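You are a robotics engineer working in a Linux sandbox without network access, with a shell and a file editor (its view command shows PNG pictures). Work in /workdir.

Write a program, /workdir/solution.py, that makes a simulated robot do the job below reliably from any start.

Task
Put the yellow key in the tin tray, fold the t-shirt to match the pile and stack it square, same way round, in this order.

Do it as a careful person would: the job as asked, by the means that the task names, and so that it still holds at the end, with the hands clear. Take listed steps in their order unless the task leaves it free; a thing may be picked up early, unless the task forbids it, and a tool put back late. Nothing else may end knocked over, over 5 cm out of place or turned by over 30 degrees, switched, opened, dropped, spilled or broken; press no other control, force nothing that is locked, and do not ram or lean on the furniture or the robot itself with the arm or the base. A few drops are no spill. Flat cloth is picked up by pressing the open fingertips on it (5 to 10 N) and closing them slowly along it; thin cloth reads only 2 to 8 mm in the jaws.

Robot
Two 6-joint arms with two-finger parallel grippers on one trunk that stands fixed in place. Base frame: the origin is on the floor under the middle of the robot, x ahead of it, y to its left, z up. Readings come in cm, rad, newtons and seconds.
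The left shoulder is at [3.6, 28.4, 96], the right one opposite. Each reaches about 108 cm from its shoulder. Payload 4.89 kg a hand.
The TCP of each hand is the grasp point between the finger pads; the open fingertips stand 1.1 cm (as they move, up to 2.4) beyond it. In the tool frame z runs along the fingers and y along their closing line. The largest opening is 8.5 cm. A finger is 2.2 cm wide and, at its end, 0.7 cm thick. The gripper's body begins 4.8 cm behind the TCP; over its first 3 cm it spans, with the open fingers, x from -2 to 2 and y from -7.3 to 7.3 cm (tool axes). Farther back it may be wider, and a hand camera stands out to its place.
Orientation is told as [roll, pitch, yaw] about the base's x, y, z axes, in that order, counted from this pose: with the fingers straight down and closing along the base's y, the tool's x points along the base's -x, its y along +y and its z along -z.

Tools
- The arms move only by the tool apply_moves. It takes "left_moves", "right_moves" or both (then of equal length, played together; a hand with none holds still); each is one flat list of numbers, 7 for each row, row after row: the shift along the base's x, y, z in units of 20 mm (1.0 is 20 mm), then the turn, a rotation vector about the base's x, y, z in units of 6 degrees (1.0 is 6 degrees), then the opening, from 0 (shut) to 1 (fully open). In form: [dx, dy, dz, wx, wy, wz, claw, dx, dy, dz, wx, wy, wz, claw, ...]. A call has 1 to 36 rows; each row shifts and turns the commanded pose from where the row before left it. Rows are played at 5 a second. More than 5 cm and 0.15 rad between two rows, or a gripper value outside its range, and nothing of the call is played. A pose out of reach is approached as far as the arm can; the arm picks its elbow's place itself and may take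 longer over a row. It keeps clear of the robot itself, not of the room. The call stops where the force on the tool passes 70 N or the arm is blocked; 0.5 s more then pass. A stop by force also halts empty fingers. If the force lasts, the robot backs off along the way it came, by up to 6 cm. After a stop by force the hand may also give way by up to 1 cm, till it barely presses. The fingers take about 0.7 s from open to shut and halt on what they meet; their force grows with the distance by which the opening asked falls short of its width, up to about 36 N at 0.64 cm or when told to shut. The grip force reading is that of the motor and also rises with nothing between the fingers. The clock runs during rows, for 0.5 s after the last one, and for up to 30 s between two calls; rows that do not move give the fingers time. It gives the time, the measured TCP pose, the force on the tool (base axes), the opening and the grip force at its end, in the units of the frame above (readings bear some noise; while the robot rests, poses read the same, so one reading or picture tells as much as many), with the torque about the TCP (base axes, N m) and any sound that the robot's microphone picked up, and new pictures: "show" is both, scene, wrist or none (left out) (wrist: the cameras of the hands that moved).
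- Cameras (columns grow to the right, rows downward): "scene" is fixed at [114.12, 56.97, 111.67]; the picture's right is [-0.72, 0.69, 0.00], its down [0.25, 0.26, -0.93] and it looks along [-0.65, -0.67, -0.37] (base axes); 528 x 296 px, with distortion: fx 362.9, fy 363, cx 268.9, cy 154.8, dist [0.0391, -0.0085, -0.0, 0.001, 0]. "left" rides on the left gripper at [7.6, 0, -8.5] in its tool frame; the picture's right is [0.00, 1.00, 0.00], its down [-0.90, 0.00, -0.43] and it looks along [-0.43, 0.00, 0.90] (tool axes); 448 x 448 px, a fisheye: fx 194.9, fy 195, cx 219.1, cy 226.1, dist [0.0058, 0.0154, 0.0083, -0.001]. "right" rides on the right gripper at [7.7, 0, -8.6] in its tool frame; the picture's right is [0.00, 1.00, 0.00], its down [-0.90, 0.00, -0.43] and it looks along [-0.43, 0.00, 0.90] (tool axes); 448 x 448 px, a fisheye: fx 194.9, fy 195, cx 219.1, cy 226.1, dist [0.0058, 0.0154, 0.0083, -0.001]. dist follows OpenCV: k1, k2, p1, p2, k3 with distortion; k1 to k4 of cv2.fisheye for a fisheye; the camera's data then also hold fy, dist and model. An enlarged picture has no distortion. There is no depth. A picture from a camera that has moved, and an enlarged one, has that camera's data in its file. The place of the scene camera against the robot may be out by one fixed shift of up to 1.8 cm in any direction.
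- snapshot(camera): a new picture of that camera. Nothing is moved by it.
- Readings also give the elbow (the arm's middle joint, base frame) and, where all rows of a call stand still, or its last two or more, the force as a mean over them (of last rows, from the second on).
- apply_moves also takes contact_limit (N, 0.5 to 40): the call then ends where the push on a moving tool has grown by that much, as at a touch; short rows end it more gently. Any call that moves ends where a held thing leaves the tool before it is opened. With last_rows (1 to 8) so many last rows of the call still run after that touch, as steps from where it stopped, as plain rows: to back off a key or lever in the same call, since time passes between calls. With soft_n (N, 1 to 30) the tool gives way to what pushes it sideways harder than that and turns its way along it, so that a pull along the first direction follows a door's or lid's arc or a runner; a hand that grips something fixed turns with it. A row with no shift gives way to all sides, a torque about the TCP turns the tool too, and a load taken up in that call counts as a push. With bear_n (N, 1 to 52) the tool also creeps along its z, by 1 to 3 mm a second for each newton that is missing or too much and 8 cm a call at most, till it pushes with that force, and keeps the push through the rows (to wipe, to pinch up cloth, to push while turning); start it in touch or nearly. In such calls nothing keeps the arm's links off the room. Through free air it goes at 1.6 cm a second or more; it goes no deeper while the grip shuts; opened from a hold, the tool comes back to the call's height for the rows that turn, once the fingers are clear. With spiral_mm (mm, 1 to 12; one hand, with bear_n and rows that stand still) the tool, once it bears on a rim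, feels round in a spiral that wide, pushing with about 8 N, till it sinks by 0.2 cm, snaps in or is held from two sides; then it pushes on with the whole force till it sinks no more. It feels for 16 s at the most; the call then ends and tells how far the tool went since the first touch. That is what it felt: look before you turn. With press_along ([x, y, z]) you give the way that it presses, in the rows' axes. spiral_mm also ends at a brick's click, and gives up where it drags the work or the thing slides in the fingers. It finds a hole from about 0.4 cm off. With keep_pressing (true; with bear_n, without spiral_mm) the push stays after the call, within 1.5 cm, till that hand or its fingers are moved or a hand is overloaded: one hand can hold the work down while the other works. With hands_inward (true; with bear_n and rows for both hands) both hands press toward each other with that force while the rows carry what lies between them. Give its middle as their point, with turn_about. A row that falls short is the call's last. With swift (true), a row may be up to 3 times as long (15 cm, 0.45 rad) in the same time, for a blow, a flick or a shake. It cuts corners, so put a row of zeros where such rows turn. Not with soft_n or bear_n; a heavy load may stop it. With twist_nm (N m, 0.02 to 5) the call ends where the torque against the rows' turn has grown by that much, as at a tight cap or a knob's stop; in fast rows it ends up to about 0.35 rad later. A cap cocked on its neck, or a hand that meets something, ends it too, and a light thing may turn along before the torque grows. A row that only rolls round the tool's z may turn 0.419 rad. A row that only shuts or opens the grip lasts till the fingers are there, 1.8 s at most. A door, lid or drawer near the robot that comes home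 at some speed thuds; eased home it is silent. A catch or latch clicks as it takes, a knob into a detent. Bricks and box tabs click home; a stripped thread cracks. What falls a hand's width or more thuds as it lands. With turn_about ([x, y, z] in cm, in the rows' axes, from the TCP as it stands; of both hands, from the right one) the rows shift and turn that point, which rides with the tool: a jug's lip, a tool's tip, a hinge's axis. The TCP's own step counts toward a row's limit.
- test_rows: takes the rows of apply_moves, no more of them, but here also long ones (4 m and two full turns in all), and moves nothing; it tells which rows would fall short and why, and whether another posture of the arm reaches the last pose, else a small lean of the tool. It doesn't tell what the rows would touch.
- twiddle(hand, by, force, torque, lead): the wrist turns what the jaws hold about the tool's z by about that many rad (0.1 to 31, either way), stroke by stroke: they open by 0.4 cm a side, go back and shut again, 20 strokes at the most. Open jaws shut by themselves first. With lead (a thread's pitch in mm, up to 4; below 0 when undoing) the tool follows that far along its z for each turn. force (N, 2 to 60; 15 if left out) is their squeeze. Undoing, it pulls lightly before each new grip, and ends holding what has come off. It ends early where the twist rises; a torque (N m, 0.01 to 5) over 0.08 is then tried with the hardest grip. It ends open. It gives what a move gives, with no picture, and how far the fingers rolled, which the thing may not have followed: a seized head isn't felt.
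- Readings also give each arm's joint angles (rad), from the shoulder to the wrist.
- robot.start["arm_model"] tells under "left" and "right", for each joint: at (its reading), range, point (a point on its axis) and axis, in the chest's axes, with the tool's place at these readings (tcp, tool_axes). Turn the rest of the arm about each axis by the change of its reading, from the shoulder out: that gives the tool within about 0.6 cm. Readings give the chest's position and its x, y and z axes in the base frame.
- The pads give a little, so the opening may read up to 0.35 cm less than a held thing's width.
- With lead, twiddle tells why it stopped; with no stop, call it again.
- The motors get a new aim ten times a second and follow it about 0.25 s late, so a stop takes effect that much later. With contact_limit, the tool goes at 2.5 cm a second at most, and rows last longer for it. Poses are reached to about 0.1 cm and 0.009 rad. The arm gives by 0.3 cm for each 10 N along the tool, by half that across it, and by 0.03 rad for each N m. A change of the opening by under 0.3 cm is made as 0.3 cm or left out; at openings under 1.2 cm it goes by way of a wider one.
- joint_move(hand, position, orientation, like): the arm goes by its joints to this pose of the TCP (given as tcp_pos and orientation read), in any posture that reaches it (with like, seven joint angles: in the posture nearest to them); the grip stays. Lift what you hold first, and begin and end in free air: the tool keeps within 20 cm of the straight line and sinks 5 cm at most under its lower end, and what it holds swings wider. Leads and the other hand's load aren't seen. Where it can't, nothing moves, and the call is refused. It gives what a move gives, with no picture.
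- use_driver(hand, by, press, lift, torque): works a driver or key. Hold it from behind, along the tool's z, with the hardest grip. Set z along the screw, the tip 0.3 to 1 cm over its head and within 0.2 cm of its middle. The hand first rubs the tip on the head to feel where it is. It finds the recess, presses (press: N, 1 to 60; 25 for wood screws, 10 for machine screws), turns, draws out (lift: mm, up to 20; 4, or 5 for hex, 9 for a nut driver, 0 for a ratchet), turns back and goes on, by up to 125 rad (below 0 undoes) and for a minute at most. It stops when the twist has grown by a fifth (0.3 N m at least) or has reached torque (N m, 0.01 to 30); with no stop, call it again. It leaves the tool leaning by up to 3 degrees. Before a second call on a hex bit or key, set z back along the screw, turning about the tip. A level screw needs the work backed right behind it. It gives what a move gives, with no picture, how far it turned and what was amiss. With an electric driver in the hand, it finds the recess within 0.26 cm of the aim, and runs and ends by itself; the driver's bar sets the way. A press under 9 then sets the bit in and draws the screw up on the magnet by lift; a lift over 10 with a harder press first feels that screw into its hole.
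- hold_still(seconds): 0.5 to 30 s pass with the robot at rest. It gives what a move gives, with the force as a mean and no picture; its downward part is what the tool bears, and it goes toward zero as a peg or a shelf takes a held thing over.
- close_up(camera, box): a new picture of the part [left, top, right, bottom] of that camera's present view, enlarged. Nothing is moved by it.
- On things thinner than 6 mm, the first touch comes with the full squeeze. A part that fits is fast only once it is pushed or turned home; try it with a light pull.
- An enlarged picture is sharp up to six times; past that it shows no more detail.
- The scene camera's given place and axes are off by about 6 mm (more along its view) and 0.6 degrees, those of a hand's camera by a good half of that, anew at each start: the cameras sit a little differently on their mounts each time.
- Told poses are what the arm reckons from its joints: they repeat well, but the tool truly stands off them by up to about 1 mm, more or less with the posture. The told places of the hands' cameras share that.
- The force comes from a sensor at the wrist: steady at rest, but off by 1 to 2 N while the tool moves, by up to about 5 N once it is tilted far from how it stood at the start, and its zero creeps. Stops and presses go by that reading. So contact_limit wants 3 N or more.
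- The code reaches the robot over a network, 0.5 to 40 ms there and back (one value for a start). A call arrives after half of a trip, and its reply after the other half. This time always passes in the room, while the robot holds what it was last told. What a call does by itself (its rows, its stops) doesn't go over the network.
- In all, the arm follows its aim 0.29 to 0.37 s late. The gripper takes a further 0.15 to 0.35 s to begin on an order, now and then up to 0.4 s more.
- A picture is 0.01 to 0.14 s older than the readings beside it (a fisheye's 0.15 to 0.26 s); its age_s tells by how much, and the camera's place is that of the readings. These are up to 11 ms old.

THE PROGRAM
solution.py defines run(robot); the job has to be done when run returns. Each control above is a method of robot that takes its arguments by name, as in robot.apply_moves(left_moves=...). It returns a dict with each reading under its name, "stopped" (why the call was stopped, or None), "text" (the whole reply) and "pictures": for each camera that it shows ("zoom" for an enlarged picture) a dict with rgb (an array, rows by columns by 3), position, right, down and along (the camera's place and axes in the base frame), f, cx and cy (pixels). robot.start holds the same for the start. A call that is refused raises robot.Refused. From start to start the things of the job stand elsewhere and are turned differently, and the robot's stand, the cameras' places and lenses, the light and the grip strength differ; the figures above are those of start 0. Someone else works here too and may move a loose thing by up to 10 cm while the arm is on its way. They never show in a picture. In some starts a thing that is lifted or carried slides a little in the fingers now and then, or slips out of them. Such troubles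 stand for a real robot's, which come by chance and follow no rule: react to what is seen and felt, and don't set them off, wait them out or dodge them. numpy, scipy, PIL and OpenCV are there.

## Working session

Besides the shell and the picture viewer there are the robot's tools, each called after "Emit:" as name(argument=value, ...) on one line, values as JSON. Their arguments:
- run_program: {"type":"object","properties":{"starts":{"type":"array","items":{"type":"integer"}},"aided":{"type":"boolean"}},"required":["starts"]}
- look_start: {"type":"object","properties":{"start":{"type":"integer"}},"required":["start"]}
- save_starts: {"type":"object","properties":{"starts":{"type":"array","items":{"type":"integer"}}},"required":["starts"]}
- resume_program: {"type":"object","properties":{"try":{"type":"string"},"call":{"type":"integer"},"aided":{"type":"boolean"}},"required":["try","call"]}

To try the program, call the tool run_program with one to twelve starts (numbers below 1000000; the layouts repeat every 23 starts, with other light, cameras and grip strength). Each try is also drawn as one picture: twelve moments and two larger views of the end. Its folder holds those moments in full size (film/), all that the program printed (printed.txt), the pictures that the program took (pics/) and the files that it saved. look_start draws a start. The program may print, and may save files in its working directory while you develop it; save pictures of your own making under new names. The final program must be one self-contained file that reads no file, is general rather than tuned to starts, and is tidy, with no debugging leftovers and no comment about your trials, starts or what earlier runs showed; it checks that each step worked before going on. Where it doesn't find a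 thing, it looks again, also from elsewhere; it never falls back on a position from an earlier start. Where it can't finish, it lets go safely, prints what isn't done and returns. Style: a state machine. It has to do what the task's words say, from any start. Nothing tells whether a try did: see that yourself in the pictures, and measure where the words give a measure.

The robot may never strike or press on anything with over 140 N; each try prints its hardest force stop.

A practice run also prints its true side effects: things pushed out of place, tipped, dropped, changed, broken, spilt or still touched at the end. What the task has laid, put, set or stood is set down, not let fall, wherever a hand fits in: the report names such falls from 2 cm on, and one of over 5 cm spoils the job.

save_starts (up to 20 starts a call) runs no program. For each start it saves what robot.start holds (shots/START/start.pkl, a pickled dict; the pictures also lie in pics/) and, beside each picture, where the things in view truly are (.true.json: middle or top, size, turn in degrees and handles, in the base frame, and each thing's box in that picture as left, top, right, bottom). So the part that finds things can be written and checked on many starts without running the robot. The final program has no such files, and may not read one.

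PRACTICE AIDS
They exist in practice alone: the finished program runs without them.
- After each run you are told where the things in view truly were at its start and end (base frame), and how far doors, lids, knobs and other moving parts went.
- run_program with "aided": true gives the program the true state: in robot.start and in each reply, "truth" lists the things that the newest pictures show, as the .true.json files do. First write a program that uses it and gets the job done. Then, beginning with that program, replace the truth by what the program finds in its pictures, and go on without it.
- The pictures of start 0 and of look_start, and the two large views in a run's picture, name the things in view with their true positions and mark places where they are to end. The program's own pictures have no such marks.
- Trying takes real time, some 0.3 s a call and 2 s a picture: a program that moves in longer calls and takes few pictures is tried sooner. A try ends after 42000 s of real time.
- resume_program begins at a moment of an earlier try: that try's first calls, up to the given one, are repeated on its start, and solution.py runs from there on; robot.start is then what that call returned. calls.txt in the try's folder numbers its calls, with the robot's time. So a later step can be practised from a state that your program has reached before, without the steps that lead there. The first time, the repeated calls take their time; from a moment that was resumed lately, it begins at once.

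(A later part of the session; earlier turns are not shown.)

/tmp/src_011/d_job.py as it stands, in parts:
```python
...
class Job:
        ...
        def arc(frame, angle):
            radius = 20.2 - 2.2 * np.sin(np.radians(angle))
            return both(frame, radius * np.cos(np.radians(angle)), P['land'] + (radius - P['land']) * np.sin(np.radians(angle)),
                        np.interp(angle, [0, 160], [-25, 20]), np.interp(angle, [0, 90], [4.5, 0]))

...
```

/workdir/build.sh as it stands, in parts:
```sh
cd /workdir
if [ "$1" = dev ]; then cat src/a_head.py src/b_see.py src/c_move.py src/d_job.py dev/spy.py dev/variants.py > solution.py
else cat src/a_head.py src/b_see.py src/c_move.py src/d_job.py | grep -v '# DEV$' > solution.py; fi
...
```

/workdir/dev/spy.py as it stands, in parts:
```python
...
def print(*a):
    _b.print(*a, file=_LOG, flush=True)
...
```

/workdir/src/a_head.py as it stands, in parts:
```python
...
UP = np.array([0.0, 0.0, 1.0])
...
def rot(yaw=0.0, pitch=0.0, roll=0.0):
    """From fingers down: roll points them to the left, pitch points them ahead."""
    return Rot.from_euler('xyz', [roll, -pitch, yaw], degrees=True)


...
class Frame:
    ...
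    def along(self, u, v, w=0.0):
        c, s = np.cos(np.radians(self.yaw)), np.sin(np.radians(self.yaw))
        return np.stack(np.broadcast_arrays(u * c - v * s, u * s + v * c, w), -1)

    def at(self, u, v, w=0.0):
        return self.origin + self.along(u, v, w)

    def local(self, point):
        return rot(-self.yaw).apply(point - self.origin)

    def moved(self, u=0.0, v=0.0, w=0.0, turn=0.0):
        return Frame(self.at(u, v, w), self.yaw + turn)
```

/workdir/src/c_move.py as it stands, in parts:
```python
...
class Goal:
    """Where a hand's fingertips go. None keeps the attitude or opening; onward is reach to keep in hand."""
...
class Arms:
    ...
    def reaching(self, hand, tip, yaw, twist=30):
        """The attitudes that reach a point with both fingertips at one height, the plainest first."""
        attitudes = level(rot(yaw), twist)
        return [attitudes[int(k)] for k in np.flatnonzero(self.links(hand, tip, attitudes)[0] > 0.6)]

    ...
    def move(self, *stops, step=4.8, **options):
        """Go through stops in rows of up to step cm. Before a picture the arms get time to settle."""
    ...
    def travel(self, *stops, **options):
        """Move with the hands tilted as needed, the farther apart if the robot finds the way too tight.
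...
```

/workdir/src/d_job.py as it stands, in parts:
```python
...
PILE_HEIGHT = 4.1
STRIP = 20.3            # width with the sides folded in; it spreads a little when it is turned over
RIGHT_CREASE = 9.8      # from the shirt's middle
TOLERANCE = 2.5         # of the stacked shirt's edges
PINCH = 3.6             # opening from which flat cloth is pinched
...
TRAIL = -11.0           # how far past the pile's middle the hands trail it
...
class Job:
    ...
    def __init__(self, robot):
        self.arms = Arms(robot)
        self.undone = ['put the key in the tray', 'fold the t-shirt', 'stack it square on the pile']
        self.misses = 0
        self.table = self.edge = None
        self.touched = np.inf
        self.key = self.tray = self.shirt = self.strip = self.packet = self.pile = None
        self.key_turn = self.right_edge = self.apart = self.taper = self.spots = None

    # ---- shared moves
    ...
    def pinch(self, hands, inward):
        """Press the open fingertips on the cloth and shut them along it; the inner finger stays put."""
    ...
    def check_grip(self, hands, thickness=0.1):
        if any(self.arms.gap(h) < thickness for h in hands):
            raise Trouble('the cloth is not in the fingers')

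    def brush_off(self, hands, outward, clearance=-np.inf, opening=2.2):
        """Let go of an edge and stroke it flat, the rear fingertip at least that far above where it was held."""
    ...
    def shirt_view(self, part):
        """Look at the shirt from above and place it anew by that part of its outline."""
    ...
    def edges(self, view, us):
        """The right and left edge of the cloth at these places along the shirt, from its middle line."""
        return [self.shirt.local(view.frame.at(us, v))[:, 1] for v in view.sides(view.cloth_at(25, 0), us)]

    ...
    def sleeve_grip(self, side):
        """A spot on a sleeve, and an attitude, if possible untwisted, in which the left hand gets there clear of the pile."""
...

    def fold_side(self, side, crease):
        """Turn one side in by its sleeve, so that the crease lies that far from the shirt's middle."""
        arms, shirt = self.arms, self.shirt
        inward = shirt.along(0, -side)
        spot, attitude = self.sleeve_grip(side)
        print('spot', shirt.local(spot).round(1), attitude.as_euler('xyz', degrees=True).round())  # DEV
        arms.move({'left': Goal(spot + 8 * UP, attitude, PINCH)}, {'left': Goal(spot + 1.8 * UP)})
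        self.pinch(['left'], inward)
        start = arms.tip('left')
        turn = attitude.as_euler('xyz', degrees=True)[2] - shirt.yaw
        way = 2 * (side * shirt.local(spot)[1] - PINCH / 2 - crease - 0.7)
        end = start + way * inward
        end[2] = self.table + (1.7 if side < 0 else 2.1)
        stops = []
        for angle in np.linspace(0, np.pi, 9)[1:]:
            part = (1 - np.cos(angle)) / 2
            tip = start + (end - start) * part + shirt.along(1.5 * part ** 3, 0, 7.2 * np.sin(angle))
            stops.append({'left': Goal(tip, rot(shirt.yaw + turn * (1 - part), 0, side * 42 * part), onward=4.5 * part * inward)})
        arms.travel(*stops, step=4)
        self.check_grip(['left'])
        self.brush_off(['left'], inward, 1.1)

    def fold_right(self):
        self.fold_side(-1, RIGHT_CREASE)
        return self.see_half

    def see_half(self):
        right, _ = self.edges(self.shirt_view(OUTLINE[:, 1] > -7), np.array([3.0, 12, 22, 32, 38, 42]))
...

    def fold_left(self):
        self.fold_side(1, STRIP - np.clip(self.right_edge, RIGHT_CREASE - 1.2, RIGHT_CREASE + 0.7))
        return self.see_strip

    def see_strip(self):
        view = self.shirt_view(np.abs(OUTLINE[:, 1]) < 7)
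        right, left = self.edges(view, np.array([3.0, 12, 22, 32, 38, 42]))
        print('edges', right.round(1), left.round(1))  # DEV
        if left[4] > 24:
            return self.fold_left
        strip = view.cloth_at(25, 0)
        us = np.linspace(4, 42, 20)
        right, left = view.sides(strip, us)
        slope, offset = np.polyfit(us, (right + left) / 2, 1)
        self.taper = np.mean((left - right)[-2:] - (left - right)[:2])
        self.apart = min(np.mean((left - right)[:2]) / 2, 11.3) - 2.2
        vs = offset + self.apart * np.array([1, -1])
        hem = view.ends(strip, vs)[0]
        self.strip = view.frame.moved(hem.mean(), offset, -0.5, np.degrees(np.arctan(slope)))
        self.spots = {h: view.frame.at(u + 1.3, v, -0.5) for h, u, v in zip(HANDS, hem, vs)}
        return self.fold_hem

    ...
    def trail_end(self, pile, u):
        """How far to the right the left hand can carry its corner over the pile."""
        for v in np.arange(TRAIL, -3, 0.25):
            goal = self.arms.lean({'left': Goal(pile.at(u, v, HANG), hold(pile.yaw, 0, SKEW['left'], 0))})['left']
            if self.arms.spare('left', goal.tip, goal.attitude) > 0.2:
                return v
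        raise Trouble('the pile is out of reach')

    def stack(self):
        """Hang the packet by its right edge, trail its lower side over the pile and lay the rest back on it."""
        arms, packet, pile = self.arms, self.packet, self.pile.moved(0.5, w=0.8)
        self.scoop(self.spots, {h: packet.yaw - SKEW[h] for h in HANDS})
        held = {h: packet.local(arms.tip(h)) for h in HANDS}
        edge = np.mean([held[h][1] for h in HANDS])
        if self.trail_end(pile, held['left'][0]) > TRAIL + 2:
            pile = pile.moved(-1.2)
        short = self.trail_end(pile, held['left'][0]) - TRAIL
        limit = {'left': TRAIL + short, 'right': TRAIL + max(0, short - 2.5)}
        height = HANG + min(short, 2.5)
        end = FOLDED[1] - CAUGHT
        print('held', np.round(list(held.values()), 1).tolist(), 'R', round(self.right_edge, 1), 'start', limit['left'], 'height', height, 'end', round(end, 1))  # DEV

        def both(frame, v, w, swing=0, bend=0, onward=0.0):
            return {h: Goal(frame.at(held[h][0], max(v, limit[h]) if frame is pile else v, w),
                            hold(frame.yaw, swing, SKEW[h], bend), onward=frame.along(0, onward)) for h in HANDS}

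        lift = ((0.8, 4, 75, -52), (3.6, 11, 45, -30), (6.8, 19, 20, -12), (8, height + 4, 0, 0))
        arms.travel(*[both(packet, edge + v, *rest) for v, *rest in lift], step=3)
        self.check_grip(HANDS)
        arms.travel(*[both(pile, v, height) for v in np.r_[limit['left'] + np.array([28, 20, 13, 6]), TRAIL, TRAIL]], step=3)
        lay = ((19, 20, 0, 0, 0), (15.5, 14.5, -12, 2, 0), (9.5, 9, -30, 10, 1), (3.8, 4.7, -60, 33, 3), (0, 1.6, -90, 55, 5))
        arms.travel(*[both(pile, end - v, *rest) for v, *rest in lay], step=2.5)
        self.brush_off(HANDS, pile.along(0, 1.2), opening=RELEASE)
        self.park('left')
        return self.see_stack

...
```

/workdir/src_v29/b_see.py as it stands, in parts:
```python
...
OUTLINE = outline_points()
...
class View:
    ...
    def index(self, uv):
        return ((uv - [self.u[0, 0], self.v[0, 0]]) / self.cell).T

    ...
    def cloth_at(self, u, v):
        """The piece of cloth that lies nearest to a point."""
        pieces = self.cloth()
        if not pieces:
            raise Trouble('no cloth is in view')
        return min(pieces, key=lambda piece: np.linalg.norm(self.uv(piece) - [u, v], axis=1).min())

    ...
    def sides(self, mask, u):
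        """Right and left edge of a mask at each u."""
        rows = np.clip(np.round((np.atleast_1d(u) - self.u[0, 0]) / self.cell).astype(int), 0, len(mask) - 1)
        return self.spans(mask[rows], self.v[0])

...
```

```bash
cd /workdir && cat dev/measure.py; for r in 028 029 030; do python3 dev/measure.py $r; done; for d in runs/028_start* runs/029_start* runs/030_start*; do echo -n "$d "; grep -h '^held' $d/log.txt | tr '\n' ' '; grep -h '^offset' $d/log.txt | tail -1; done
```

```text
"""Parallax-free widths from the three measuring pictures, and the true corners."""
import sys, glob, re, numpy as np, cv2
sys.path.insert(0,'/workdir')
from geo import *
from scipy import ndimage
run=sys.argv[1]; ims=[]
for d in sorted(glob.glob(f'runs/{run}_start*'),key=lambda d:int(d.split('start')[1])):
    n=int(d.split('start')[1]); t=open(d+'/log.txt').read()
    if 'STATE stack' not in t: continue
    T=[eval(x) for x in re.findall(r'TRUTH (.*)',t)]
    pile=max((x for x in T if x['name'].startswith('folded')),key=lambda x:x['centre'][2]); sh=[x for x in T if x['name']=='red t-shirt'][0]
    yaw=pile['yaw']+90; c,s=np.cos(np.radians(yaw)),np.sin(np.radians(yaw))
    loc=lambda p:(np.array(p)[...,:2]-pile['centre'][:2])@np.array([[c,-s],[s,c]])
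    fs=sorted(glob.glob(d+'/pics/*_right.png'))[-3-t.count('AFTER'):]
    out=[]
    for f,side in zip(fs,(1,-1)):
        im=ortho_frame(load(f),79.0,pile['centre'],yaw,-18,18,-18,18,0.1,0).astype(float)
        red=ndimage.binary_opening(im[...,0]-im[...,1]>0.25*im[...,0]+3,iterations=2)
        lab,_=ndimage.label(ndimage.binary_fill_holes(red)); red=lab==lab[180,180]
        rows=red[90:271:30]
        out.append(18-0.1*rows.argmax(1) if side>0 else -18+0.1*rows[:,::-1].argmax(1))
    k=loc(sh['corners'])
    print(n,t.split('\n')[0].replace("'",'').replace(' ','')[:60],'L',out[0].round(1)[[0,3,6]],'R',out[1].round(1)[[0,3,6]],'w %.1f'%(out[0].max()-out[1].min()),'| true u %.1f %.1f v %.1f %.1f'%(k[:,0].min(),k[:,0].max(),k[:,1].min(),k[:,1].max()),'c',loc(sh['centre']).round(1),'neck',loc(sh['neck']).round(1),'top',sh['top_z'])
    im=np.ascontiguousarray(ortho_frame(load(fs[2]),79.5,pile['centre'],yaw,-18,18,-18,18,0.115))
    P=lambda u,v:(int((18-v)/0.115),int((18-u)/0.115))
    cv2.rectangle(im,P(12.2,10.75),P(-12.2,-10.75),(0,200,0),1)
    for u,v in k: cv2.circle(im,P(u,v),3,(0,0,0),-1)
    cv2.putText(im,str(n),(25,30),0,0.6,(0,0,0),2); ims.append(im)
while len(ims)%4: ims.append(ims[0]*0)
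Image.fromarray(np.vstack([np.hstack(ims[i:i+4]) for i in range(0,len(ims),4)])).save('view/a.png')
1 {HALF_WIDTH:10.2,HANG:24.4,RELEASE:2.7} L [ 9.  10.   9.4] R [-12.3 -11.7  -9.8] w 22.7 | true u -12.0 11.2 v -11.9 8.8 c [-1.2 -0.9] neck [11.8 -1.5] top 82.7
2 {HALF_WIDTH:10.2,HANG:24.4,RELEASE:2.7} L [ 9.7 10.   9.7] R [-10.4 -11.2  -9.7] w 21.7 | true u -12.2 10.9 v -9.9 9.6 c [-1.1  0.2] neck [11.2 -2.2] top 82.6
6 {HALF_WIDTH:10.2,HANG:24.4,RELEASE:2.7} L [10.3  9.6  9.2] R [-11.9 -11.5 -10.4] w 22.3 | true u -11.2 10.8 v -11.1 10.8 c [-1.  -0.4] neck [10.7 -3.1] top 82.0
7 {HALF_WIDTH:10.2,HANG:24.4,RELEASE:3.4} L [11.9 10.7  9.8] R [-12.8 -12.3 -10.7] w 24.7 | true u -10.1 11.2 v -12.0 12.4 c [ 0.1 -0.4] neck [11.9 -0.1] top 81.8
9 {HALF_WIDTH:10.2,HANG:24.4,RELEASE:3.4} L [11.8 11.3 10.9] R [-10.7 -11.1  -9.5] w 23.4 | true u -11.4 11.0 v -10.9 11.0 c [-0.6  0.4] neck [11.3 -0.5] top 82.4
13 {HALF_WIDTH:10.5,HANG:24.4,CAUGHT:2.2,RELEASE:2.7} L [10.7 10.1  9.9] R [-11.5 -12.8 -12.5] w 23.5 | true u -12.1 10.4 v -12.1 10.9 c [-1.7 -1.3] neck [10.2 -1.9] top 81.9
14 {HALF_WIDTH:10.2,HANG:24.4,RELEASE:3.4} L [9.6 9.8 9.1] R [-11.1 -12.3 -11.7] w 22.4 | true u -13.4 11.3 v -11.3 9.9 c [-1.3 -1. ] neck [10.2 -3. ] top 82.1
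18 {HALF_WIDTH:10.2,HANG:24.4,RELEASE:3.4} L [12.4 11.3 10.4] R [-12.2 -12.5 -12.3] w 25.1 | true u -11.8 9.2 v -12.6 12.4 c [-1.4 -0.5] neck [10.9  0.3] top 81.9
19 {HALF_WIDTH:10.5,HANG:24.4,CAUGHT:2.2,RELEASE:2.7} L [10.6  9.9  9.9] R [-11.9 -11.6 -10.3] w 22.5 | true u -11.6 10.9 v -11.0 11.0 c [-0.5 -0.2] neck [11.8 -0.7] top 81.7
20 {HALF_WIDTH:10.5,HANG:24.4,CAUGHT:2.2,RELEASE:2.7} L [11.3 11.  10.3] R [-10.2 -11.5  -9.8] w 22.8 | true u -11.4 11.2 v -9.8 11.0 c [-0.7  0.9] neck [11.2 -0.1] top 82.7
21 {HALF_WIDTH:10.5,HANG:24.4,CAUGHT:2.2,RELEASE:2.7} L [13.6 12.6 11.7] R [ -9.9 -10.5  -9.3] w 24.1 | true u -10.5 11.0 v -10.5 12.9 c [-0.1  0.9] neck [12.1  0.8] top 81.7
0 {} L [9.5 9.7 9.5] R [-11.1 -11.4  -9.9] w 21.4 | true u -12.7 11.3 v -11.0 9.8 c [-1.2 -0.3] neck [10.8 -0.4] top 81.9
1 {} L [11.5  9.9 10.3] R [-10.8 -11.2  -9.8] w 22.7 | true u -13.3 10.0 v -10.6 11.6 c [-2.2 -0.3] neck [11.5 -0.2] top 82.2
2 {PAT:1.3} L [10.1 10.   9.8] R [-10.9 -11.3  -9.7] w 21.8 | true u -12.2 11.0 v -10.7 10.1 c [-0.9  0. ] neck [11.4 -3.2] top 82.0
3 {} L [8.6 9.7 9.7] R [-11.6 -11.4  -9.7] w 21.6 | true u -12.2 12.9 v -11.1 9.4 c [-1.3 -0.6] neck [10.3 -2.6] top 82.6
6 {PAT:1.3} L [10.7 10.3  9.8] R [-11.2 -11.5  -9.8] w 22.2 | true u -11.3 10.9 v -10.6 11.2 c [-0.5  0.2] neck [11.5 -0.1] top 81.6
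7 {PAT:1.3} L [11.3 10.9 10. ] R [-12.2 -11.8 -10.1] w 23.5 | true u -9.6 10.6 v -11.4 11.6 c [-0.3 -0.1] neck [11.9  0.1] top 82.3
12 {PAT:1.3} L [11.3 11.5 11.1] R [ -8.7 -11.3 -11.1] w 22.8 | true u -11.5 9.5 v -10.9 11.9 c [-1.6  0.6] neck [10.3  1.3] top 81.9
16 {PAT:1.3} L [10.4  9.9  9.6] R [-12.  -11.4 -10.3] w 22.4 | true u -10.3 10.4 v -11.6 10.8 c [-0.4 -0.4] neck [12.  -0.4] top 82.2
17 {} L [11.5 10.8 10.8] R [-10.5 -12.5 -11.9] w 24.1 | true u -11.8 8.8 v -12.1 11.8 c [-1.8 -0.3] neck [10.9  0.2] top 81.7
18 {} L [11.4 10.5 10.5] R [-11.9 -12.3 -12.5] w 23.9 | true u -11.3 9.6 v -12.4 11.4 c [-1.6 -0.6] neck [10.7  0.6] top 81.7
21 {} L [12.8 11.7 11.6] R [-10.5 -10.6  -9.4] w 23.4 | true u -10.9 10.7 v -10.6 12.3 c [-0.7  0.2] neck [11.7 -0.2] top 83.0
23 {} L [11.   9.7  9. ] R [-11.8 -12.  -11.5] w 23.2 | true u -11.4 11.4 v -10.9 11.7 c [-0.2 -0.7] neck [12.1 -1.6] top 81.5
24 {} L [11.3  9.6  9.9] R [-11.1 -12.1 -11.2] w 23.6 | true u -14.0 10.2 v -11.8 12.4 c [-1.8 -0.6] neck [10.9 -2.6] top 82.2
25 {} L [9.5 9.6 9.8] R [ -9.7 -11.6 -10.2] w 21.7 | true u -10.6 11.0 v -11.0 10.1 c [-1.5 -0.1] neck [10.  -1.6] top 82.9
26 {} L [ 8.8  9.5 10. ] R [-11.5 -11.5 -10.3] w 21.6 | true u -12.3 11.1 v -11.3 10.1 c [-1.  -0.4] neck [11.2 -1.8] top 82.4
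28 {} L [18. 18. 18.] R [ -9.6 -11.   -9.5] w 29.1 | true u -10.3 10.1 v -10.1 11.7 c [-1.1  1.1] neck [11.3  1.1] top 82.6
32 {} L [18. 18. 18.] R [ -9.9 -11.   -9.4] w 29.0 | true u -11.4 10.7 v -10.4 11.6 c [-0.3  1. ] neck [11.7  0. ] top 82.4
36 {} L [8.8 9.3 9.1] R [ -9.9 -13.4 -12.6] w 23.1 | true u -13.6 8.9 v -12.4 9.8 c [-2.5 -1.4] neck [ 9.3 -1.2] top 82.4
37 {} L [9.4 9.7 9.2] R [-12.1 -11.8 -11.2] w 22.2 | true u -13.2 11.2 v -11.7 9.5 c [-0.5 -0.8] neck [12.  -1.5] top 81.6
46 {} L [12.  11.3 11. ] R [-11.4 -11.5 -11.6] w 23.7 | true u -10.9 10.6 v -10.7 12.3 c [-1.2  0.3] neck [11.   0.9] top 81.9
47 {} L [11.  10.2 10.6] R [ -9.1 -11.   -9.6] w 22.6 | true u -14.4 10.4 v -11.1 10.5 c [-2.7 -0. ] neck [10.  -1.8] top 82.8
49 {} L [10.3 10.4 10.5] R [-11.  -11.6 -10.5] w 22.5 | true u -10.5 11.1 v -10.8 10.5 c [-1.2  0.1] neck [10.2 -1. ] top 81.7
70 {} L [12.2 10.2 10.5] R [-10.7 -11.1 -10.5] w 23.3 | true u -14.5 10.7 v -11.1 12.1 c [-2.3 -0.2] neck [10.8 -1.7] top 82.0
runs/028_start0 runs/028_start1 held [[-9.0, -7.7, 0.4], [7.1, -7.3, 0.5]] R 8.7 start -11.0 height 24.4 end 7.6 offset -0.3 outline [[-11.8, 11.0], [-11.2, 9.2]]
runs/028_start13 held [[-8.4, -9.0, 0.6], [7.4, -8.2, 0.8]] R 9.1 start -9.75 height 25.65 end 7.6 offset -0.3 outline [[-11.4, 10.4], [-11.4, 9.4]]
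runs/028_start14 held [[-8.7, -9.2, 0.6], [6.4, -8.0, 1.0]] R 10.2 start -11.0 height 24.4 end 8.3 offset -1.4 outline [[-12.0, 11.2], [-10.8, 9.6]]
runs/028_start18 held [[-8.6, -8.1, 0.4], [7.6, -7.5, 0.5]] R 9.6 start -9.75 height 25.65 end 8.0 offset -0.6 outline [[-11.4, 10.8], [-11.4, 11.2]]
runs/028_start19 held [[-8.7, -9.4, 0.5], [7.4, -8.5, 0.8]] R 10.1 start -11.0 height 24.4 end 8.1 offset -0.8 outline [[-10.8, 11.8], [-10.4, 10.2]]
runs/028_start2 held [[-9.1, -8.9, 0.6], [7.0, -8.4, 0.4]] R 10.8 start -11.0 height 24.4 end 8.6 offset -1.6 outline [[-11.8, 11.4], [-9.2, 9.4]]
runs/028_start20 held [[-8.9, -8.6, 0.6], [7.3, -7.7, 0.5]] R 11.1 start -11.0 height 24.4 end 8.6 offset -0.3 outline [[-11.2, 11.0], [-9.0, 11.0]]
runs/028_start21 held [[-8.9, -8.8, 0.5], [7.1, -8.6, 0.5]] R 10.4 start -11.0 height 24.4 end 8.2 offset 0.4 outline [[-10.4, 11.6], [-10.0, 11.6]]
runs/028_start6 held [[-8.5, -8.6, 0.4], [7.5, -7.9, 0.6]] R 10.1 start -11.0 height 24.4 end 8.3 offset -1.5 outline [[-11.2, 11.2], [-10.6, 10.0]]
runs/028_start7 held [[-8.7, -9.0, 0.4], [7.4, -8.2, 0.6]] R 9.6 start -11.0 height 24.4 end 8.0 offset -0.5 outline [[-10.6, 11.6], [-11.2, 11.4]]
runs/028_start9 held [[-9.4, -9.3, 0.5], [6.8, -8.4, 0.6]] R 10.5 start -11.0 height 24.4 end 8.5 offset 0.2 outline [[-11.0, 11.4], [-9.6, 11.0]]
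runs/029_start0 held [[-8.2, -7.8, 0.6], [7.9, -7.1, 0.4]] R 9.1 start -11.0 height 24.4 end 8.4 offset -0.0 outline [[-11.6, 11.4], [-10.0, 9.8]]
runs/029_start1 held [[-9.0, -8.3, 0.4], [7.2, -9.6, 0.4]] R 9.1 start -11.0 height 24.4 end 8.4 offset 0.3 outline [[-14.2, 11.2], [-10.0, 10.4]]
runs/029_start12 held [[-8.5, -8.4, 0.5], [7.3, -8.2, 0.8]] R 9.0 start -11.0 height 24.4 end 8.4 offset 1.2 outline [[-12.0, 10.8], [-10.6, 11.2]]
runs/029_start16 held [[-9.2, -8.7, 0.5], [6.9, -8.2, 0.7]] R 9.3 start -11.0 height 24.4 end 8.4 offset -0.3 outline [[-10.8, 11.4], [-10.6, 9.8]]
runs/029_start17 held [[-8.9, -8.3, 0.4], [7.2, -8.1, 0.7]] R 8.9 start -7.0 height 26.9 end 8.4 offset 0.5 outline [[-12.0, 10.8], [-11.4, 10.8]]
runs/029_start18 held [[-8.5, -8.3, 0.5], [7.7, -7.5, 0.5]] R 9.3 start -9.5 height 25.9 end 8.4 offset 0.0 outline [[-11.8, 10.8], [-11.4, 10.6]]
runs/029_start2 held [[-9.3, -9.0, 0.5], [6.8, -8.2, 0.6]] R 10.7 start -11.0 height 24.4 end 8.4 offset -1.7 outline [[-11.4, 11.2], [-9.6, 9.6]]
runs/029_start21 held [[-9.2, -8.9, 0.5], [6.8, -8.1, 0.7]] R 9.7 start -11.0 height 24.4 end 8.4 offset 0.4 outline [[-11.0, 11.2], [-10.2, 10.8]]
runs/029_start3 held [[-9.0, -8.6, 0.6], [6.4, -8.2, 0.8]] R 10.4 start -11.0 height 24.4 end 8.4 offset -0.8 outline [[-12.2, 11.6], [-10.4, 9.6]]
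runs/029_start6 held [[-8.7, -8.6, 0.4], [7.3, -7.7, 0.6]] R 9.8 start -11.0 height 24.4 end 8.4 offset 0.0 outline [[-11.0, 11.4], [-10.0, 10.4]]
runs/029_start7 held [[-8.6, -8.6, 0.4], [7.4, -8.4, 0.8]] R 8.9 start -11.0 height 24.4 end 8.4 offset -0.1 outline [[-10.8, 11.6], [-10.8, 10.8]]
runs/029_start9 runs/030_start23 held [[-8.8, -9.0, 0.5], [7.3, -8.2, 0.6]] R 9.2 start -11.0 height 24.4 end 8.4 offset -1.3 outline [[-10.4, 12.0], [-10.4, 10.4]]
runs/030_start24 held [[-8.8, -8.8, 0.5], [7.3, -9.4, 0.5]] R 9.5 start -11.0 height 24.4 end 8.4 offset -0.3 outline [[-12.6, 11.2], [-10.6, 11.0]]
runs/030_start25 held [[-8.3, -8.4, 0.5], [7.8, -7.5, 0.5]] R 9.2 start -11.0 height 24.4 end 8.4 offset -0.7 outline [[-11.8, 11.4], [-10.4, 10.0]]
runs/030_start26 held [[-8.7, -8.5, 0.7], [6.6, -8.0, 0.9]] R 10.0 start -11.0 height 24.4 end 8.4 offset -1.3 outline [[-11.4, 11.4], [-10.4, 9.6]]
runs/030_start28 held [[-8.6, -9.0, 0.6], [7.1, -7.9, 0.8]] R 9.8 start -11.0 height 24.4 end 8.4 offset 1.7 outline [[-11.2, 11.2], [-9.0, 11.2]]
runs/030_start32 held [[-9.1, -8.8, 0.5], [7.0, -8.0, 0.5]] R 10.1 start -11.0 height 24.4 end 8.4 offset 0.6 outline [[-11.0, 11.4], [-9.0, 11.2]]
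runs/030_start36 held [[-8.3, -9.2, 0.5], [7.4, -8.3, 0.8]] R 8.9 start -9.75 height 25.65 end 8.4 offset -0.8 outline [[-12.8, 10.2], [-11.2, 9.6]]
runs/030_start37 held [[-9.1, -9.2, 0.6], [6.3, -8.3, 0.7]] R 9.9 start -11.0 height 24.4 end 8.4 offset -0.5 outline [[-11.6, 12.4], [-10.8, 9.4]]
runs/030_start46 held [[-8.5, -8.6, 0.7], [7.5, -8.0, 0.6]] R 8.8 start -11.0 height 24.4 end 8.4 offset 1.3 outline [[-12.0, 11.8], [-11.0, 11.4]]
runs/030_start47 held [[-8.5, -8.1, 0.6], [7.5, -8.7, 0.4]] R 9.8 start -11.0 height 24.4 end 8.4 offset 0.3 outline [[-13.6, 10.2], [-9.8, 10.4]]
runs/030_start49 held [[-8.4, -8.3, 0.4], [7.0, -7.8, 0.9]] R 9.4 start -11.0 height 24.4 end 8.4 offset 0.4 outline [[-11.6, 11.2], [-10.6, 10.4]]
runs/030_start70 held [[-8.6, -8.2, 0.4], [7.4, -8.4, 0.5]] R 9.5 start -11.0 height 24.4 end 8.4 offset 0.2 outline [[-13.4, 10.4], [-10.0, 10.4]]
```

View /workdir/view/a.png

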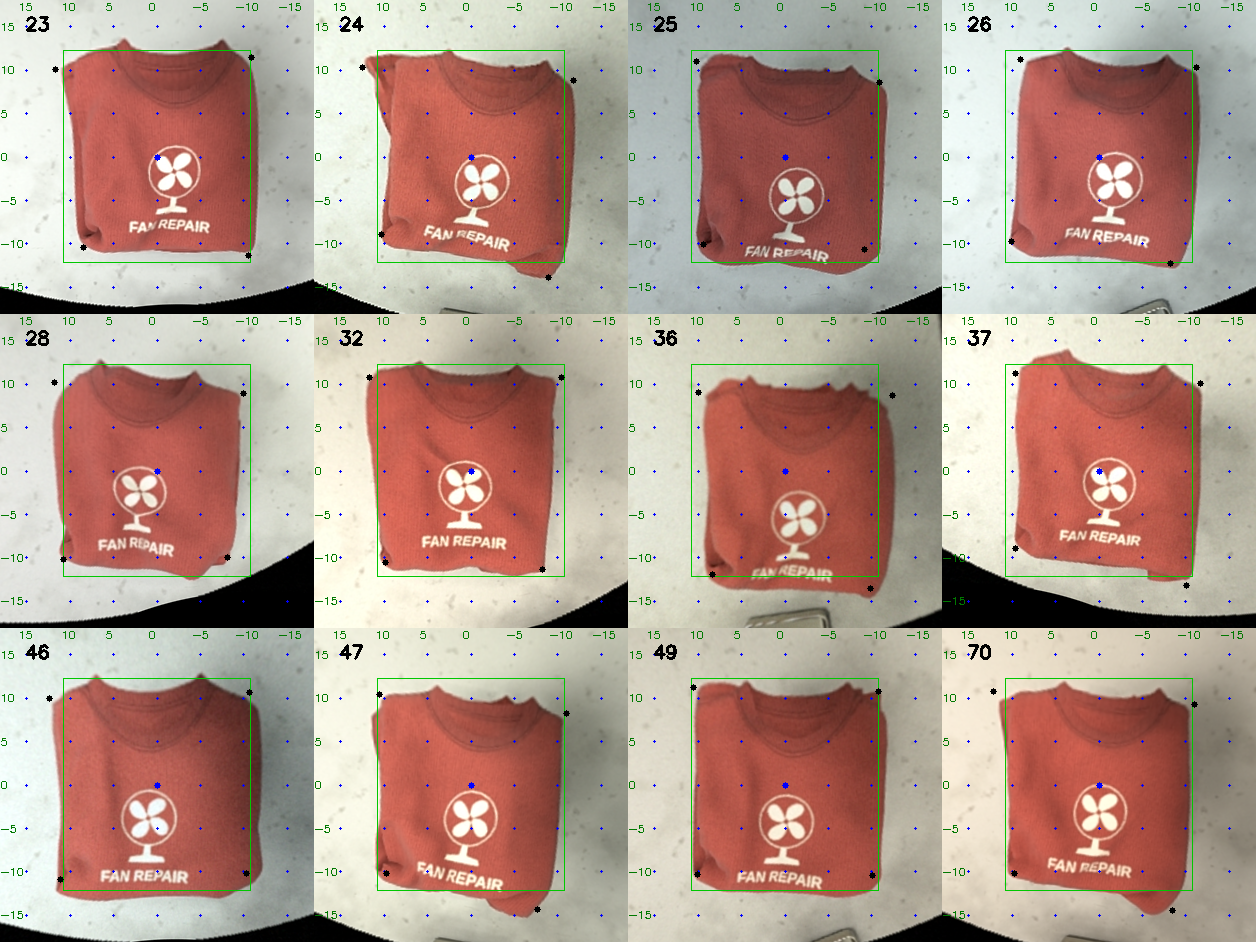

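```bash
cd /workdir && sed -n '/STATE fold_hem/,$p' runs/030_start36/log.txt | cut -c1-330; python3 - <<'EOF'
import glob,re,numpy as np
for d in sorted(glob.glob('runs/02[89]_start*')+glob.glob('runs/030_start*')):
    t=open(d+'/log.txt').read()
    if 'STATE stack' not in t: continue
    T=[eval(x) for x in re.findall(r'TRUTH (.*)',t)]
    pile=max((x for x in T if x['name'].startswith('folded')),key=lambda x:x['centre'][2])
    m=re.findall(r'packet Frame\(origin=array\(\[(.*?)\]\), yaw=np.float64\((.*?)\)\) \[(.*?)\] pile Frame\(origin=array\(\[(.*?)\]\), yaw=np.float64\((.*?)\)',t)[-1]
    p=np.array(m[3].split(','),float)
    sh=[x for x in T if x['name']=='red t-shirt'][0]
    yaw=pile['yaw']+90; c,s=np.cos(np.radians(yaw)),np.sin(np.radians(yaw))
    loc=lambda p:(np.array(p)[...,:2]-pile['centre'][:2])@np.array([[c,-s],[s,c]])
    print(d[5:],'pile',pile['centre'][:2],yaw,'err',loc(p).round(1),'yaw err %.1f'%(float(m[4])-yaw),'packet',m[2],'pyaw %.0f'%float(m[1]),'c',loc(sh['centre']).round(1))
EOF
```

```text
STATE fold_hem 67.4
  #28 t=71.3 real=23 l [71.0, 38.6, 78.0] o=[0, 0, -103] f=[0.6, 0.0, 0.5] gap=3.57 gf=0.2 | r [67.4, 24.0, 78.0] o=[0, 0, 77] f=[0.4, -0.6, 0.1] gap=3.6 gf=0.0   
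  #29 t=72.8 real=58 l [71.1, 38.6, 76.9] o=[0, 0, -103] f=[-0.4, 0.1, 2.8] gap=3.57 gf=0.1 STOP stopped in row 5 (left hand): the force on the tool changed by as much as was asked; the c  
  #30 t=74.2 real=50 r [67.5, 24.0, 77.1] o=[0, 0, 77] f=[0.9, 0.6, 1.9] gap=3.6 gf=0.4 STOP stopped in row 4 (right hand): the force on the tool changed by as much as was asked; the   
  #31 t=76.8 real=120 l [72.8, 38.2, 77.0] o=[0, 0, -103] f=[-1.9, 0.9, 4.6] gap=0.33 gf=17.4 | r [69.1, 23.6, 77.2] o=[0, 0, 77] f=[-0.9, 0.9, 5.6] gap=0.36 gf=42.8   
  #32 t=82.1 real=201 l [64.3, 31.6, 94.2] o=[-1, 0, -87] f=[-0.6, -0.2, -0.1] gap=0.33 gf=16.1 | r [65.0, 16.6, 94.2] o=[1, 0, 92] f=[0.4, -0.3, -0.2] gap=0.33 gf=42.7   PIC
   top_z 93.6 c [69.7, 24.3, 78.0]
far 24.5 middle [-0.1 -0.2] neck 24.1 share 1.0
  #33 t=85.0 real=112 l [84.2, 32.3, 78.6] o=[-17, 0, -88] f=[0.4, 0.7, 0.6] gap=0.33 gf=16.6 | r [83.6, 16.2, 78.4] o=[-14, -25, 101] f=[-0.2, -0.1, 0.6] gap=0.33 gf=42.6   
rise [0.1 1.3]
  #34 t=86.7 real=64 l [88.6, 32.4, 78.8] o=[-17, 0, -88] f=[0.1, 0.4, 0.0] gap=2.19 gf=0.3 | r [88.1, 16.5, 79.7] o=[-14, -25, 101] f=[1.0, 0.8, -0.9] gap=2.25 gf=0.1   
  #35 t=87.8 real=37 l [86.7, 32.5, 85.6] o=[-17, 0, -88] f=[0.1, 0.2, -0.2] gap=2.19 gf=0.1 | r [86.1, 16.5, 86.6] o=[-14, -25, 101] f=[0.6, 0.1, -0.4] gap=2.25 gf=0.2   
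STATE see_packet 87.8
  #36 t=91.6 real=13 l [82.3, 24.6, 97.2] o=[0, -10, 0] f=[-0.6, 0.2, -0.2] gap=8.49 gf=0.0 | r [95.7, -29.9, 100.5] o=[0, -10, 0] f=[0.6, 0.0, -0.6] gap=8.52 gf=0.0   PIC
   top_z 78.1 c [75.2, 24.8, 75.2]
packet Frame(origin=array([75.9196128 , 24.65794333, 74.1599553 ]), yaw=np.float64(2.033346627807224)) [23.7 21.4] pile Frame(origin=array([ 91.31534348, -31.01555698,  77.4599553 ]), yaw=np.float64(-8.202980945754085))
STATE stack 91.6
  #37 t=93.4 real=4 l [66.9, 14.6, 85.7] o=[7, -10, -34] f=[-0.3, -0.9, -0.3] gap=5.04 gf=0.0   
  #38 t=96.4 real=8 r [83.3, 15.7, 85.6] o=[7, -12, 11] f=[0.4, 0.3, -0.3] gap=5.04 gf=0.2   
  #39 t=97.4 real=14 l [66.9, 14.6, 78.6] o=[7, -10, -34] f=[0.0, 0.0, 0.4] gap=5.04 gf=0.0 | r [83.4, 15.5, 78.7] o=[7, -12, 11] f=[-0.4, 0.0, 0.2] gap=5.04 gf=0.1   
  #40 t=99.3 real=78 l [67.0, 14.5, 76.7] o=[7, -10, -34] f=[-0.5, -0.3, 2.1] gap=5.04 gf=0.3 STOP stopped in row 7 (left hand): the force on the tool changed by as much as was asked; the c  
  #41 t=101.0 real=88 r [83.4, 15.6, 76.9] o=[8, -12, 11] f=[0.2, -0.7, 2.1] gap=5.07 gf=0.4 STOP stopped in row 6 (right hand): the force on the tool changed by as much as was asked; the   
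  #42 t=104.1 real=195 l [67.0, 14.5, 76.8] o=[28, -9, -37] f=[1.4, 0.8, 2.5] gap=0.72 gf=8.3 | r [83.3, 15.5, 77.0] o=[28, -11, 7] f=[-1.6, 0.4, 3.8] gap=0.69 gf=12.7   
held [[-8.3, -9.2, 0.5], [7.4, -8.3, 0.8]] R 8.9 start -9.75 height 25.65 end 8.4
  #43 t=107.5 real=167 l [66.3, 23.6, 105.6] o=[0, -35, 1] f=[0.5, -1.2, -2.7] gap=0.69 gf=6.5 | r [82.2, 23.3, 105.6] o=[25, -28, -5] f=[-0.8, 0.2, -0.9] gap=0.63 gf=10.9   
  #44 t=114.4 real=296 l [79.4, -37.9, 104.6] o=[-69, -30, 32] f=[0.2, -3.1, -2.6] gap=0.63 gf=5.4 | r [95.9, -42.9, 106.3] o=[2, -12, -8] f=[0.1, -0.3, -0.3] gap=0.63 gf=10.6   
  #45 t=118.7 real=185 l [83.0, -20.1, 81.8] o=[-38, 2, 27] f=[0.7, -3.2, -0.3] gap=0.63 gf=5.1 | r [98.4, -23.0, 82.2] o=[-11, -20, -13] f=[-0.7, -1.5, 0.6] gap=0.63 gf=10.6   
rise [0.1 0.1]
  #46 t=120.3 real=53 l [83.8, -14.7, 81.8] o=[-39, 2, 27] f=[-0.4, -2.1, -0.5] gap=2.76 gf=0.1 | r [99.2, -17.6, 82.2] o=[-11, -20, -13] f=[0.4, -1.0, -0.5] gap=2.76 gf=0.1   
  #47 t=121.5 real=10 l [81.8, -14.7, 88.8] o=[-38, 2, 27] f=[-0.1, -1.7, -1.6] gap=2.76 gf=0.1 | r [97.2, -17.7, 89.1] o=[-11, -20, -13] f=[0.6, 0.2, -1.0] gap=2.76 gf=0.0   
  #48 t=125.2 real=8 l [56.0, 47.9, 100.5] o=[-1, 0, 0] f=[0.3, -0.5, -0.2] gap=2.76 gf=0.1   
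STATE see_stack 125.2
  #49 t=127.2 real=5 r [96.4, -30.4, 100.4] o=[0, -10, 0] f=[0.7, -0.2, -0.1] gap=8.52 gf=0.0   PIC
   top_z 82.4 c [89.4, -31.3, 79.1]
offset -0.8 outline [[-12.8, 10.2], [-11.2, 9.6]]
STATE measure 0
  #50 t=129.1 real=5 r [97.9, -19.2, 96.3] o=[4, -14, -1] f=[0.7, -0.7, 0.3] gap=8.52 gf=0.1   PIC
   top_z 82.4 c [89.4, -31.3, 79.1]
  #51 t=131.4 real=5 r [94.8, -41.8, 96.4] o=[0, -10, 0] f=[0.1, -0.4, -0.6] gap=8.52 gf=0.0   PIC
   top_z 82.4 c [89.4, -31.3, 79.1]
  #52 t=133.2 real=5 r [96.4, -30.4, 100.3] o=[0, -10, 0] f=[0.5, 0.0, -0.7] gap=8.52 gf=0.0   PIC
   top_z 82.4 c [89.4, -31.3, 79.1]
TRUTH {'name': 'yellow key', 'centre': [70.2, -27.0, 75.3], 'size': [2.0, 7.8, 1.7], 'yaw': 2.0, 'tilt': 3, 'foot_top_z': [74.3, 76.4]}
TRUTH {'name': 'key tray', 'top': [70.0, -27.0, 74.4], 'size': [10.4, 7.9], 'yaw': -90.0}
TRUTH {'name': 'red t-shirt', 'centre': [89.4, -31.3, 79.1], 'corners': [[102.3, -21.8, 78.3], [81.4, -20.4, 80.4], [77.3, -38.2, 79.3], [98.9, -43.8, 75.8]], 'top_z': 82.4, 'own_corners': [[102.6, -25.3, 78.8], [99.9, -41.2, 78.3], [91.3, -30.0, 78.3], [91.6, -35.6, 79.6]], 'lies_open': 0.29, 'neck': [101.1, -32.8, 79.0]}
TRUTH {'name': 'folded red t-shirt', 'centre': [92.1, -30.3, 77.1], 'size': [21.5, 24.4, 2.1], 'yaw': -98.0, 'tilt': 0, 'foot_top_z': [76.1, 78.1]}
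TRUTH {'name': 'folded red t-shirt', 'centre': [91.7, -31.8, 75.0], 'size': [21.5, 24.4, 2.1], 'yaw': -101.0, 'tilt': 0, 'foot_top_z': [73.8, 76.2]}
TRUTH {'name': 'tin tray', 'centre': [70.0, -27.0, 75.1], 'size': [11.0, 8.5, 2.2], 'yaw': -90.0, 'tilt': 0, 'foot_top_z': [74.0, 76.2]}
028_start1 pile [84.7, -17.7] 10.0 err [-0.2 -0.1] yaw err -0.3 packet 25.2 19.4 pyaw 0 c [-1.2 -0.9]
028_start13 pile [92.1, -30.3] -8.0 err [ 0.2 -0. ] yaw err -0.3 packet 24.  21.4 pyaw 1 c [-1.7 -1.3]
028_start14 pile [93.5, -16.5] 17.0 err [-0.2 -0.5] yaw err 0.4 packet 24.4 21.  pyaw 2 c [-1.3 -1. ]
028_start18 pile [90.1, -29.8] -1.0 err [ 0. -0.] yaw err 0.2 packet 24.  19.8 pyaw 4 c [-1.4 -0.5]
028_start19 pile [87.5, -22.5] 4.0 err [-0.9 -0.4] yaw err -0.9 packet 24.6 21.8 pyaw 2 c [-0.5 -0.2]
028_start2 pile [81.7, -15.3] -11.0 err [-0.6 -0.2] yaw err 0.0 packet 25.2 21.2 pyaw 1 c [-1.1  0.2]
028_start20 pile [88.0, -24.8] -24.0 err [-0.5 -0.5] yaw err -0.8 packet 24.8 20.4 pyaw 10 c [-0.7  0.9]
028_start21 pile [90.8, -22.3] 10.0 err [-0.5  0.5] yaw err 0.0 packet 24.8 21.8 pyaw 1 c [-0.1  0.9]
028_start6 pile [87.3, -18.0] -2.0 err [-0.3 -0.5] yaw err -0.4 packet 23.8 20.4 pyaw 1 c [-1.  -0.4]
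028_start7 pile [81.8, -16.7] 6.0 err [ 0.1 -0.4] yaw err -0.3 packet 24.2 21.2 pyaw 0 c [ 0.1 -0.4]
028_start9 pile [86.9, -14.0] -18.0 err [-0.5 -0. ] yaw err -0.3 packet 25.6 21.6 pyaw 1 c [-0.6  0.4]
029_start0 pile [91.4, -22.3] -2.0 err [-0.  -0.4] yaw err -1.0 packet 23.2 19.  pyaw 8 c [-1.2 -0.3]
029_start1 pile [84.7, -17.7] 10.0 err [-0.1 -0.1] yaw err -0.2 packet 24.8 21.4 pyaw -0 c [-2.2 -0.3]
029_start12 pile [87.0, -17.1] 10.0 err [-1.  -0.1] yaw err -0.7 packet 24.2 21.  pyaw 2 c [-1.6  0.6]
029_start16 pile [80.1, -27.6] 14.0 err [-0.1 -0.3] yaw err -0.4 packet 25.2 21.2 pyaw 4 c [-0.4 -0.4]
029_start17 pile [93.7, -27.3] 6.0 err [-0.4 -0.1] yaw err -0.2 packet 24.8 21.  pyaw 2 c [-1.8 -0.3]
029_start18 pile [90.1, -29.8] -1.0 err [ 0.1 -0.1] yaw err 0.3 packet 23.8 19.8 pyaw 6 c [-1.6 -0.6]
029_start2 pile [81.7, -15.3] -11.0 err [-0.6 -0.2] yaw err -0.0 packet 25.6 21.  pyaw 0 c [-0.9  0. ]
029_start21 pile [90.8, -22.3] 10.0 err [-0.5  0.5] yaw err -0.1 packet 25.6 21.  pyaw 2 c [-0.7  0.2]
029_start3 pile [83.1, -6.4] -10.0 err [-0.3 -0.3] yaw err -0.9 packet 24.8 21.  pyaw 2 c [-1.3 -0.6]
029_start6 pile [87.3, -18.0] -2.0 err [-0.3 -0.5] yaw err -0.5 packet 24.4 20.4 pyaw 2 c [-0.5  0.2]
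029_start7 pile [81.8, -16.7] 6.0 err [ 0.2 -0.4] yaw err -0.1 packet 24.4 21.2 pyaw 2 c [-0.3 -0.1]
030_start23 pile [91.4, -22.3] -2.0 err [-0.1 -0.6] yaw err -0.2 packet 24.5 21.2 pyaw 5 c [-0.2 -0.7]
030_start24 pile [84.7, -17.7] 10.0 err [-0.2 -0.5] yaw err -0.2 packet 24.2 21.3 pyaw -4 c [-1.8 -0.6]
030_start25 pile [81.7, -15.3] -11.0 err [-0.7 -0.6] yaw err -0.1 packet 23.8 19.8 pyaw 1 c [-1.5 -0.1]
030_start26 pile [83.1, -6.4] -10.0 err [-0.4 -0.5] yaw err -0.5 packet 24.4 20.6 pyaw 3 c [-1.  -0.4]
030_start28 pile [90.2, -9.7] -13.0 err [-0.1 -0. ] yaw err -0.8 packet 24.  20.6 pyaw -0 c [-1.1  1.1]
030_start32 pile [86.9, -14.0] -18.0 err [-0.3  0.1] yaw err -0.3 packet 25.2 21.  pyaw 1 c [-0.3  1. ]
030_start36 pile [92.1, -30.3] -8.0 err [-0.7 -0.8] yaw err -0.2 packet 23.7 21.4 pyaw 2 c [-2.5 -1.4]
030_start37 pile [93.5, -16.5] 17.0 err [-0.1 -0.4] yaw err -0.2 packet 25.2 21.4 pyaw -0 c [-0.5 -0.8]
030_start46 pile [91.4, -22.3] -2.0 err [-0.6 -0.3] yaw err -0.0 packet 24.  20.6 pyaw 6 c [-1.2  0.3]
030_start47 pile [84.7, -17.7] 10.0 err [-0.4  0.1] yaw err -0.6 packet 24.  20.6 pyaw -2 c [-2.7 -0. ]
030_start49 pile [83.1, -6.4] -10.0 err [-0.5 -0.5] yaw err -0.5 packet 23.6 20.6 pyaw 5 c [-1.2  0.1]
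030_start70 pile [84.7, -17.7] 10.0 err [-0.3 -0. ] yaw err -0.0 packet 24.  20.4 pyaw -2 c [-2.3 -0.2]
```

```bash
cd /workdir && rm -rf src_v30 && cp -r src src_v30 && python3 - <<'EOF'
p='src/d_job.py'; s=open(p).read()
def rep(a,b):
    global s
    assert s.count(a)==1,(s.count(a),a)
    s=s.replace(a,b)
rep("STRIP = 20.3 ","STRIP = 19.9 ")
rep("RIGHT_CREASE = 9.8 ","RIGHT_CREASE = 9.6 ")
rep("""        self.key_turn = self.right_edge = self.apart = self.taper = self.spots = None
""","""        self.key_turn = self.right_edge = self.apart = self.taper = self.spots = self.stray = None
        self.repairs = 0
""")
old=s[s.index("    def fold_side(self, side, crease):"):s.index("    def fold_left(self):")]
new='''    def turn_in(self, side, spot, attitude, way, ahead, height):
        """Pinch a side of the shirt at a spot, and carry it that way inward and ahead over an arc."""
        arms, shirt = self.arms, self.shirt
        inward = shirt.along(0, -side)
        print('spot', shirt.local(spot).round(1), attitude.as_euler('xyz', degrees=True).round(), round(way, 1))  # DEV
        arms.move({'left': Goal(spot + 8 * UP, attitude, PINCH)}, {'left': Goal(spot + 1.8 * UP)})
        self.pinch(['left'], inward)
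        start = arms.tip('left')
        turn = attitude.as_euler('xyz', degrees=True)[2] - shirt.yaw
        end = start + way * inward
        end[2] = self.table + (1.7 if side < 0 else 2.1)
        stops = []
        for angle in np.linspace(0, np.pi, 9)[1:]:
            part = (1 - np.cos(angle)) / 2
            tip = start + (end - start) * part + shirt.along(ahead * part ** 3, 0, height * np.sin(angle))
            stops.append({'left': Goal(tip, rot(shirt.yaw + turn * (1 - part), 0, side * 42 * part), onward=4.5 * part * inward)})
        arms.travel(*stops, step=4)
        self.check_grip(['left'])
        self.brush_off(['left'], inward, 1.1)

    def fold_side(self, side, crease):
        """Turn one side in by its sleeve, so that the crease lies that far from the shirt's middle."""
        spot, attitude = self.sleeve_grip(side)
        self.turn_in(side, spot, attitude, 2 * (side * self.shirt.local(spot)[1] - PINCH / 2 - crease - 0.7), 1.5, 7.2)

    def find_stray(self, view, side):
        """A hem corner that has fallen back out past the crease: its side, its tip and how far it sticks out, or None."""
        us = np.arange(3.0, 42)
        edge = view.sides(view.cloth_at(25, 0), us)[side > 0]
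        past = side * (edge - np.polyval(np.polyfit(us[13:], edge[13:], 1), us))
        k = past[:11].argmax()
        print('past', round(past[k], 1), us[k])  # DEV
        return (side, view.frame.at(us[k], edge[k], -0.5), past[k]) if past[k] > 2.5 and self.repairs < 2 else None

    def fold_corner(self):
        side, tip, past = self.stray
        self.repairs += 1
        spot = tip + self.shirt.along(0, -1.2 * side)
        for attitude in self.arms.reaching('left', spot, self.shirt.yaw)[:1]:
            self.turn_in(side, spot, attitude, past + 2, 3 - self.shirt.local(spot)[0], 3)
        return self.see_half

    def fold_right(self):
        self.fold_side(-1, RIGHT_CREASE)
        return self.see_half

    def see_half(self):
        view = self.shirt_view(OUTLINE[:, 1] > -7)
        right, _ = self.edges(view, np.array([3.0, 12, 22, 32, 38, 42]))
        print('right edge', right.round(1))  # DEV
        if right[4] < -24:
            return self.fold_right
        self.right_edge = -np.median(right)
        self.stray = self.find_stray(view, -1)
        return self.fold_corner if self.stray else self.fold_left

'''
s=s.replace(old,new)
rep("        return self.see_half\n\n    def fold_right","        return self.see_half if side < 0 else self.see_strip\n\n    def fold_right")
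rep("""            return self.fold_left
        strip = view.cloth_at(25, 0)
""","""            return self.fold_left
        self.stray = self.find_stray(view, 1)
        if self.stray:
            return self.fold_corner
        strip = view.cloth_at(25, 0)
""")
rep("self.pile.moved(0.5, w=0.8)","self.pile.moved(0.9, 0.1, 0.8)")
rep("""        if self.trail_end(pile, held['left'][0]) > TRAIL + 2:
            pile = pile.moved(-1.2)
""","""        pile = pile.moved(-min(1.6, (self.trail_end(pile, held['left'][0]) - TRAIL) / 4))
""")
open(p,'w').write(s)
EOF
grep -n "after_miss" -A3 src/d_job.py | head -8
```

```text
498:    after_miss = {job.take_key: job.check_key, job.free_key: job.check_key, job.put_key: job.check_key,
499-                  job.fold_right: job.see_half, job.fold_left: job.see_strip, job.fold_hem: job.see_strip,
500-                  job.stack: job.see_packet}
501-    visits = Counter()
--
514:            failed, following = state, after_miss.get(state, state)
515-            with suppress(Trouble, robot.Refused):
516-                job.let_go()
```

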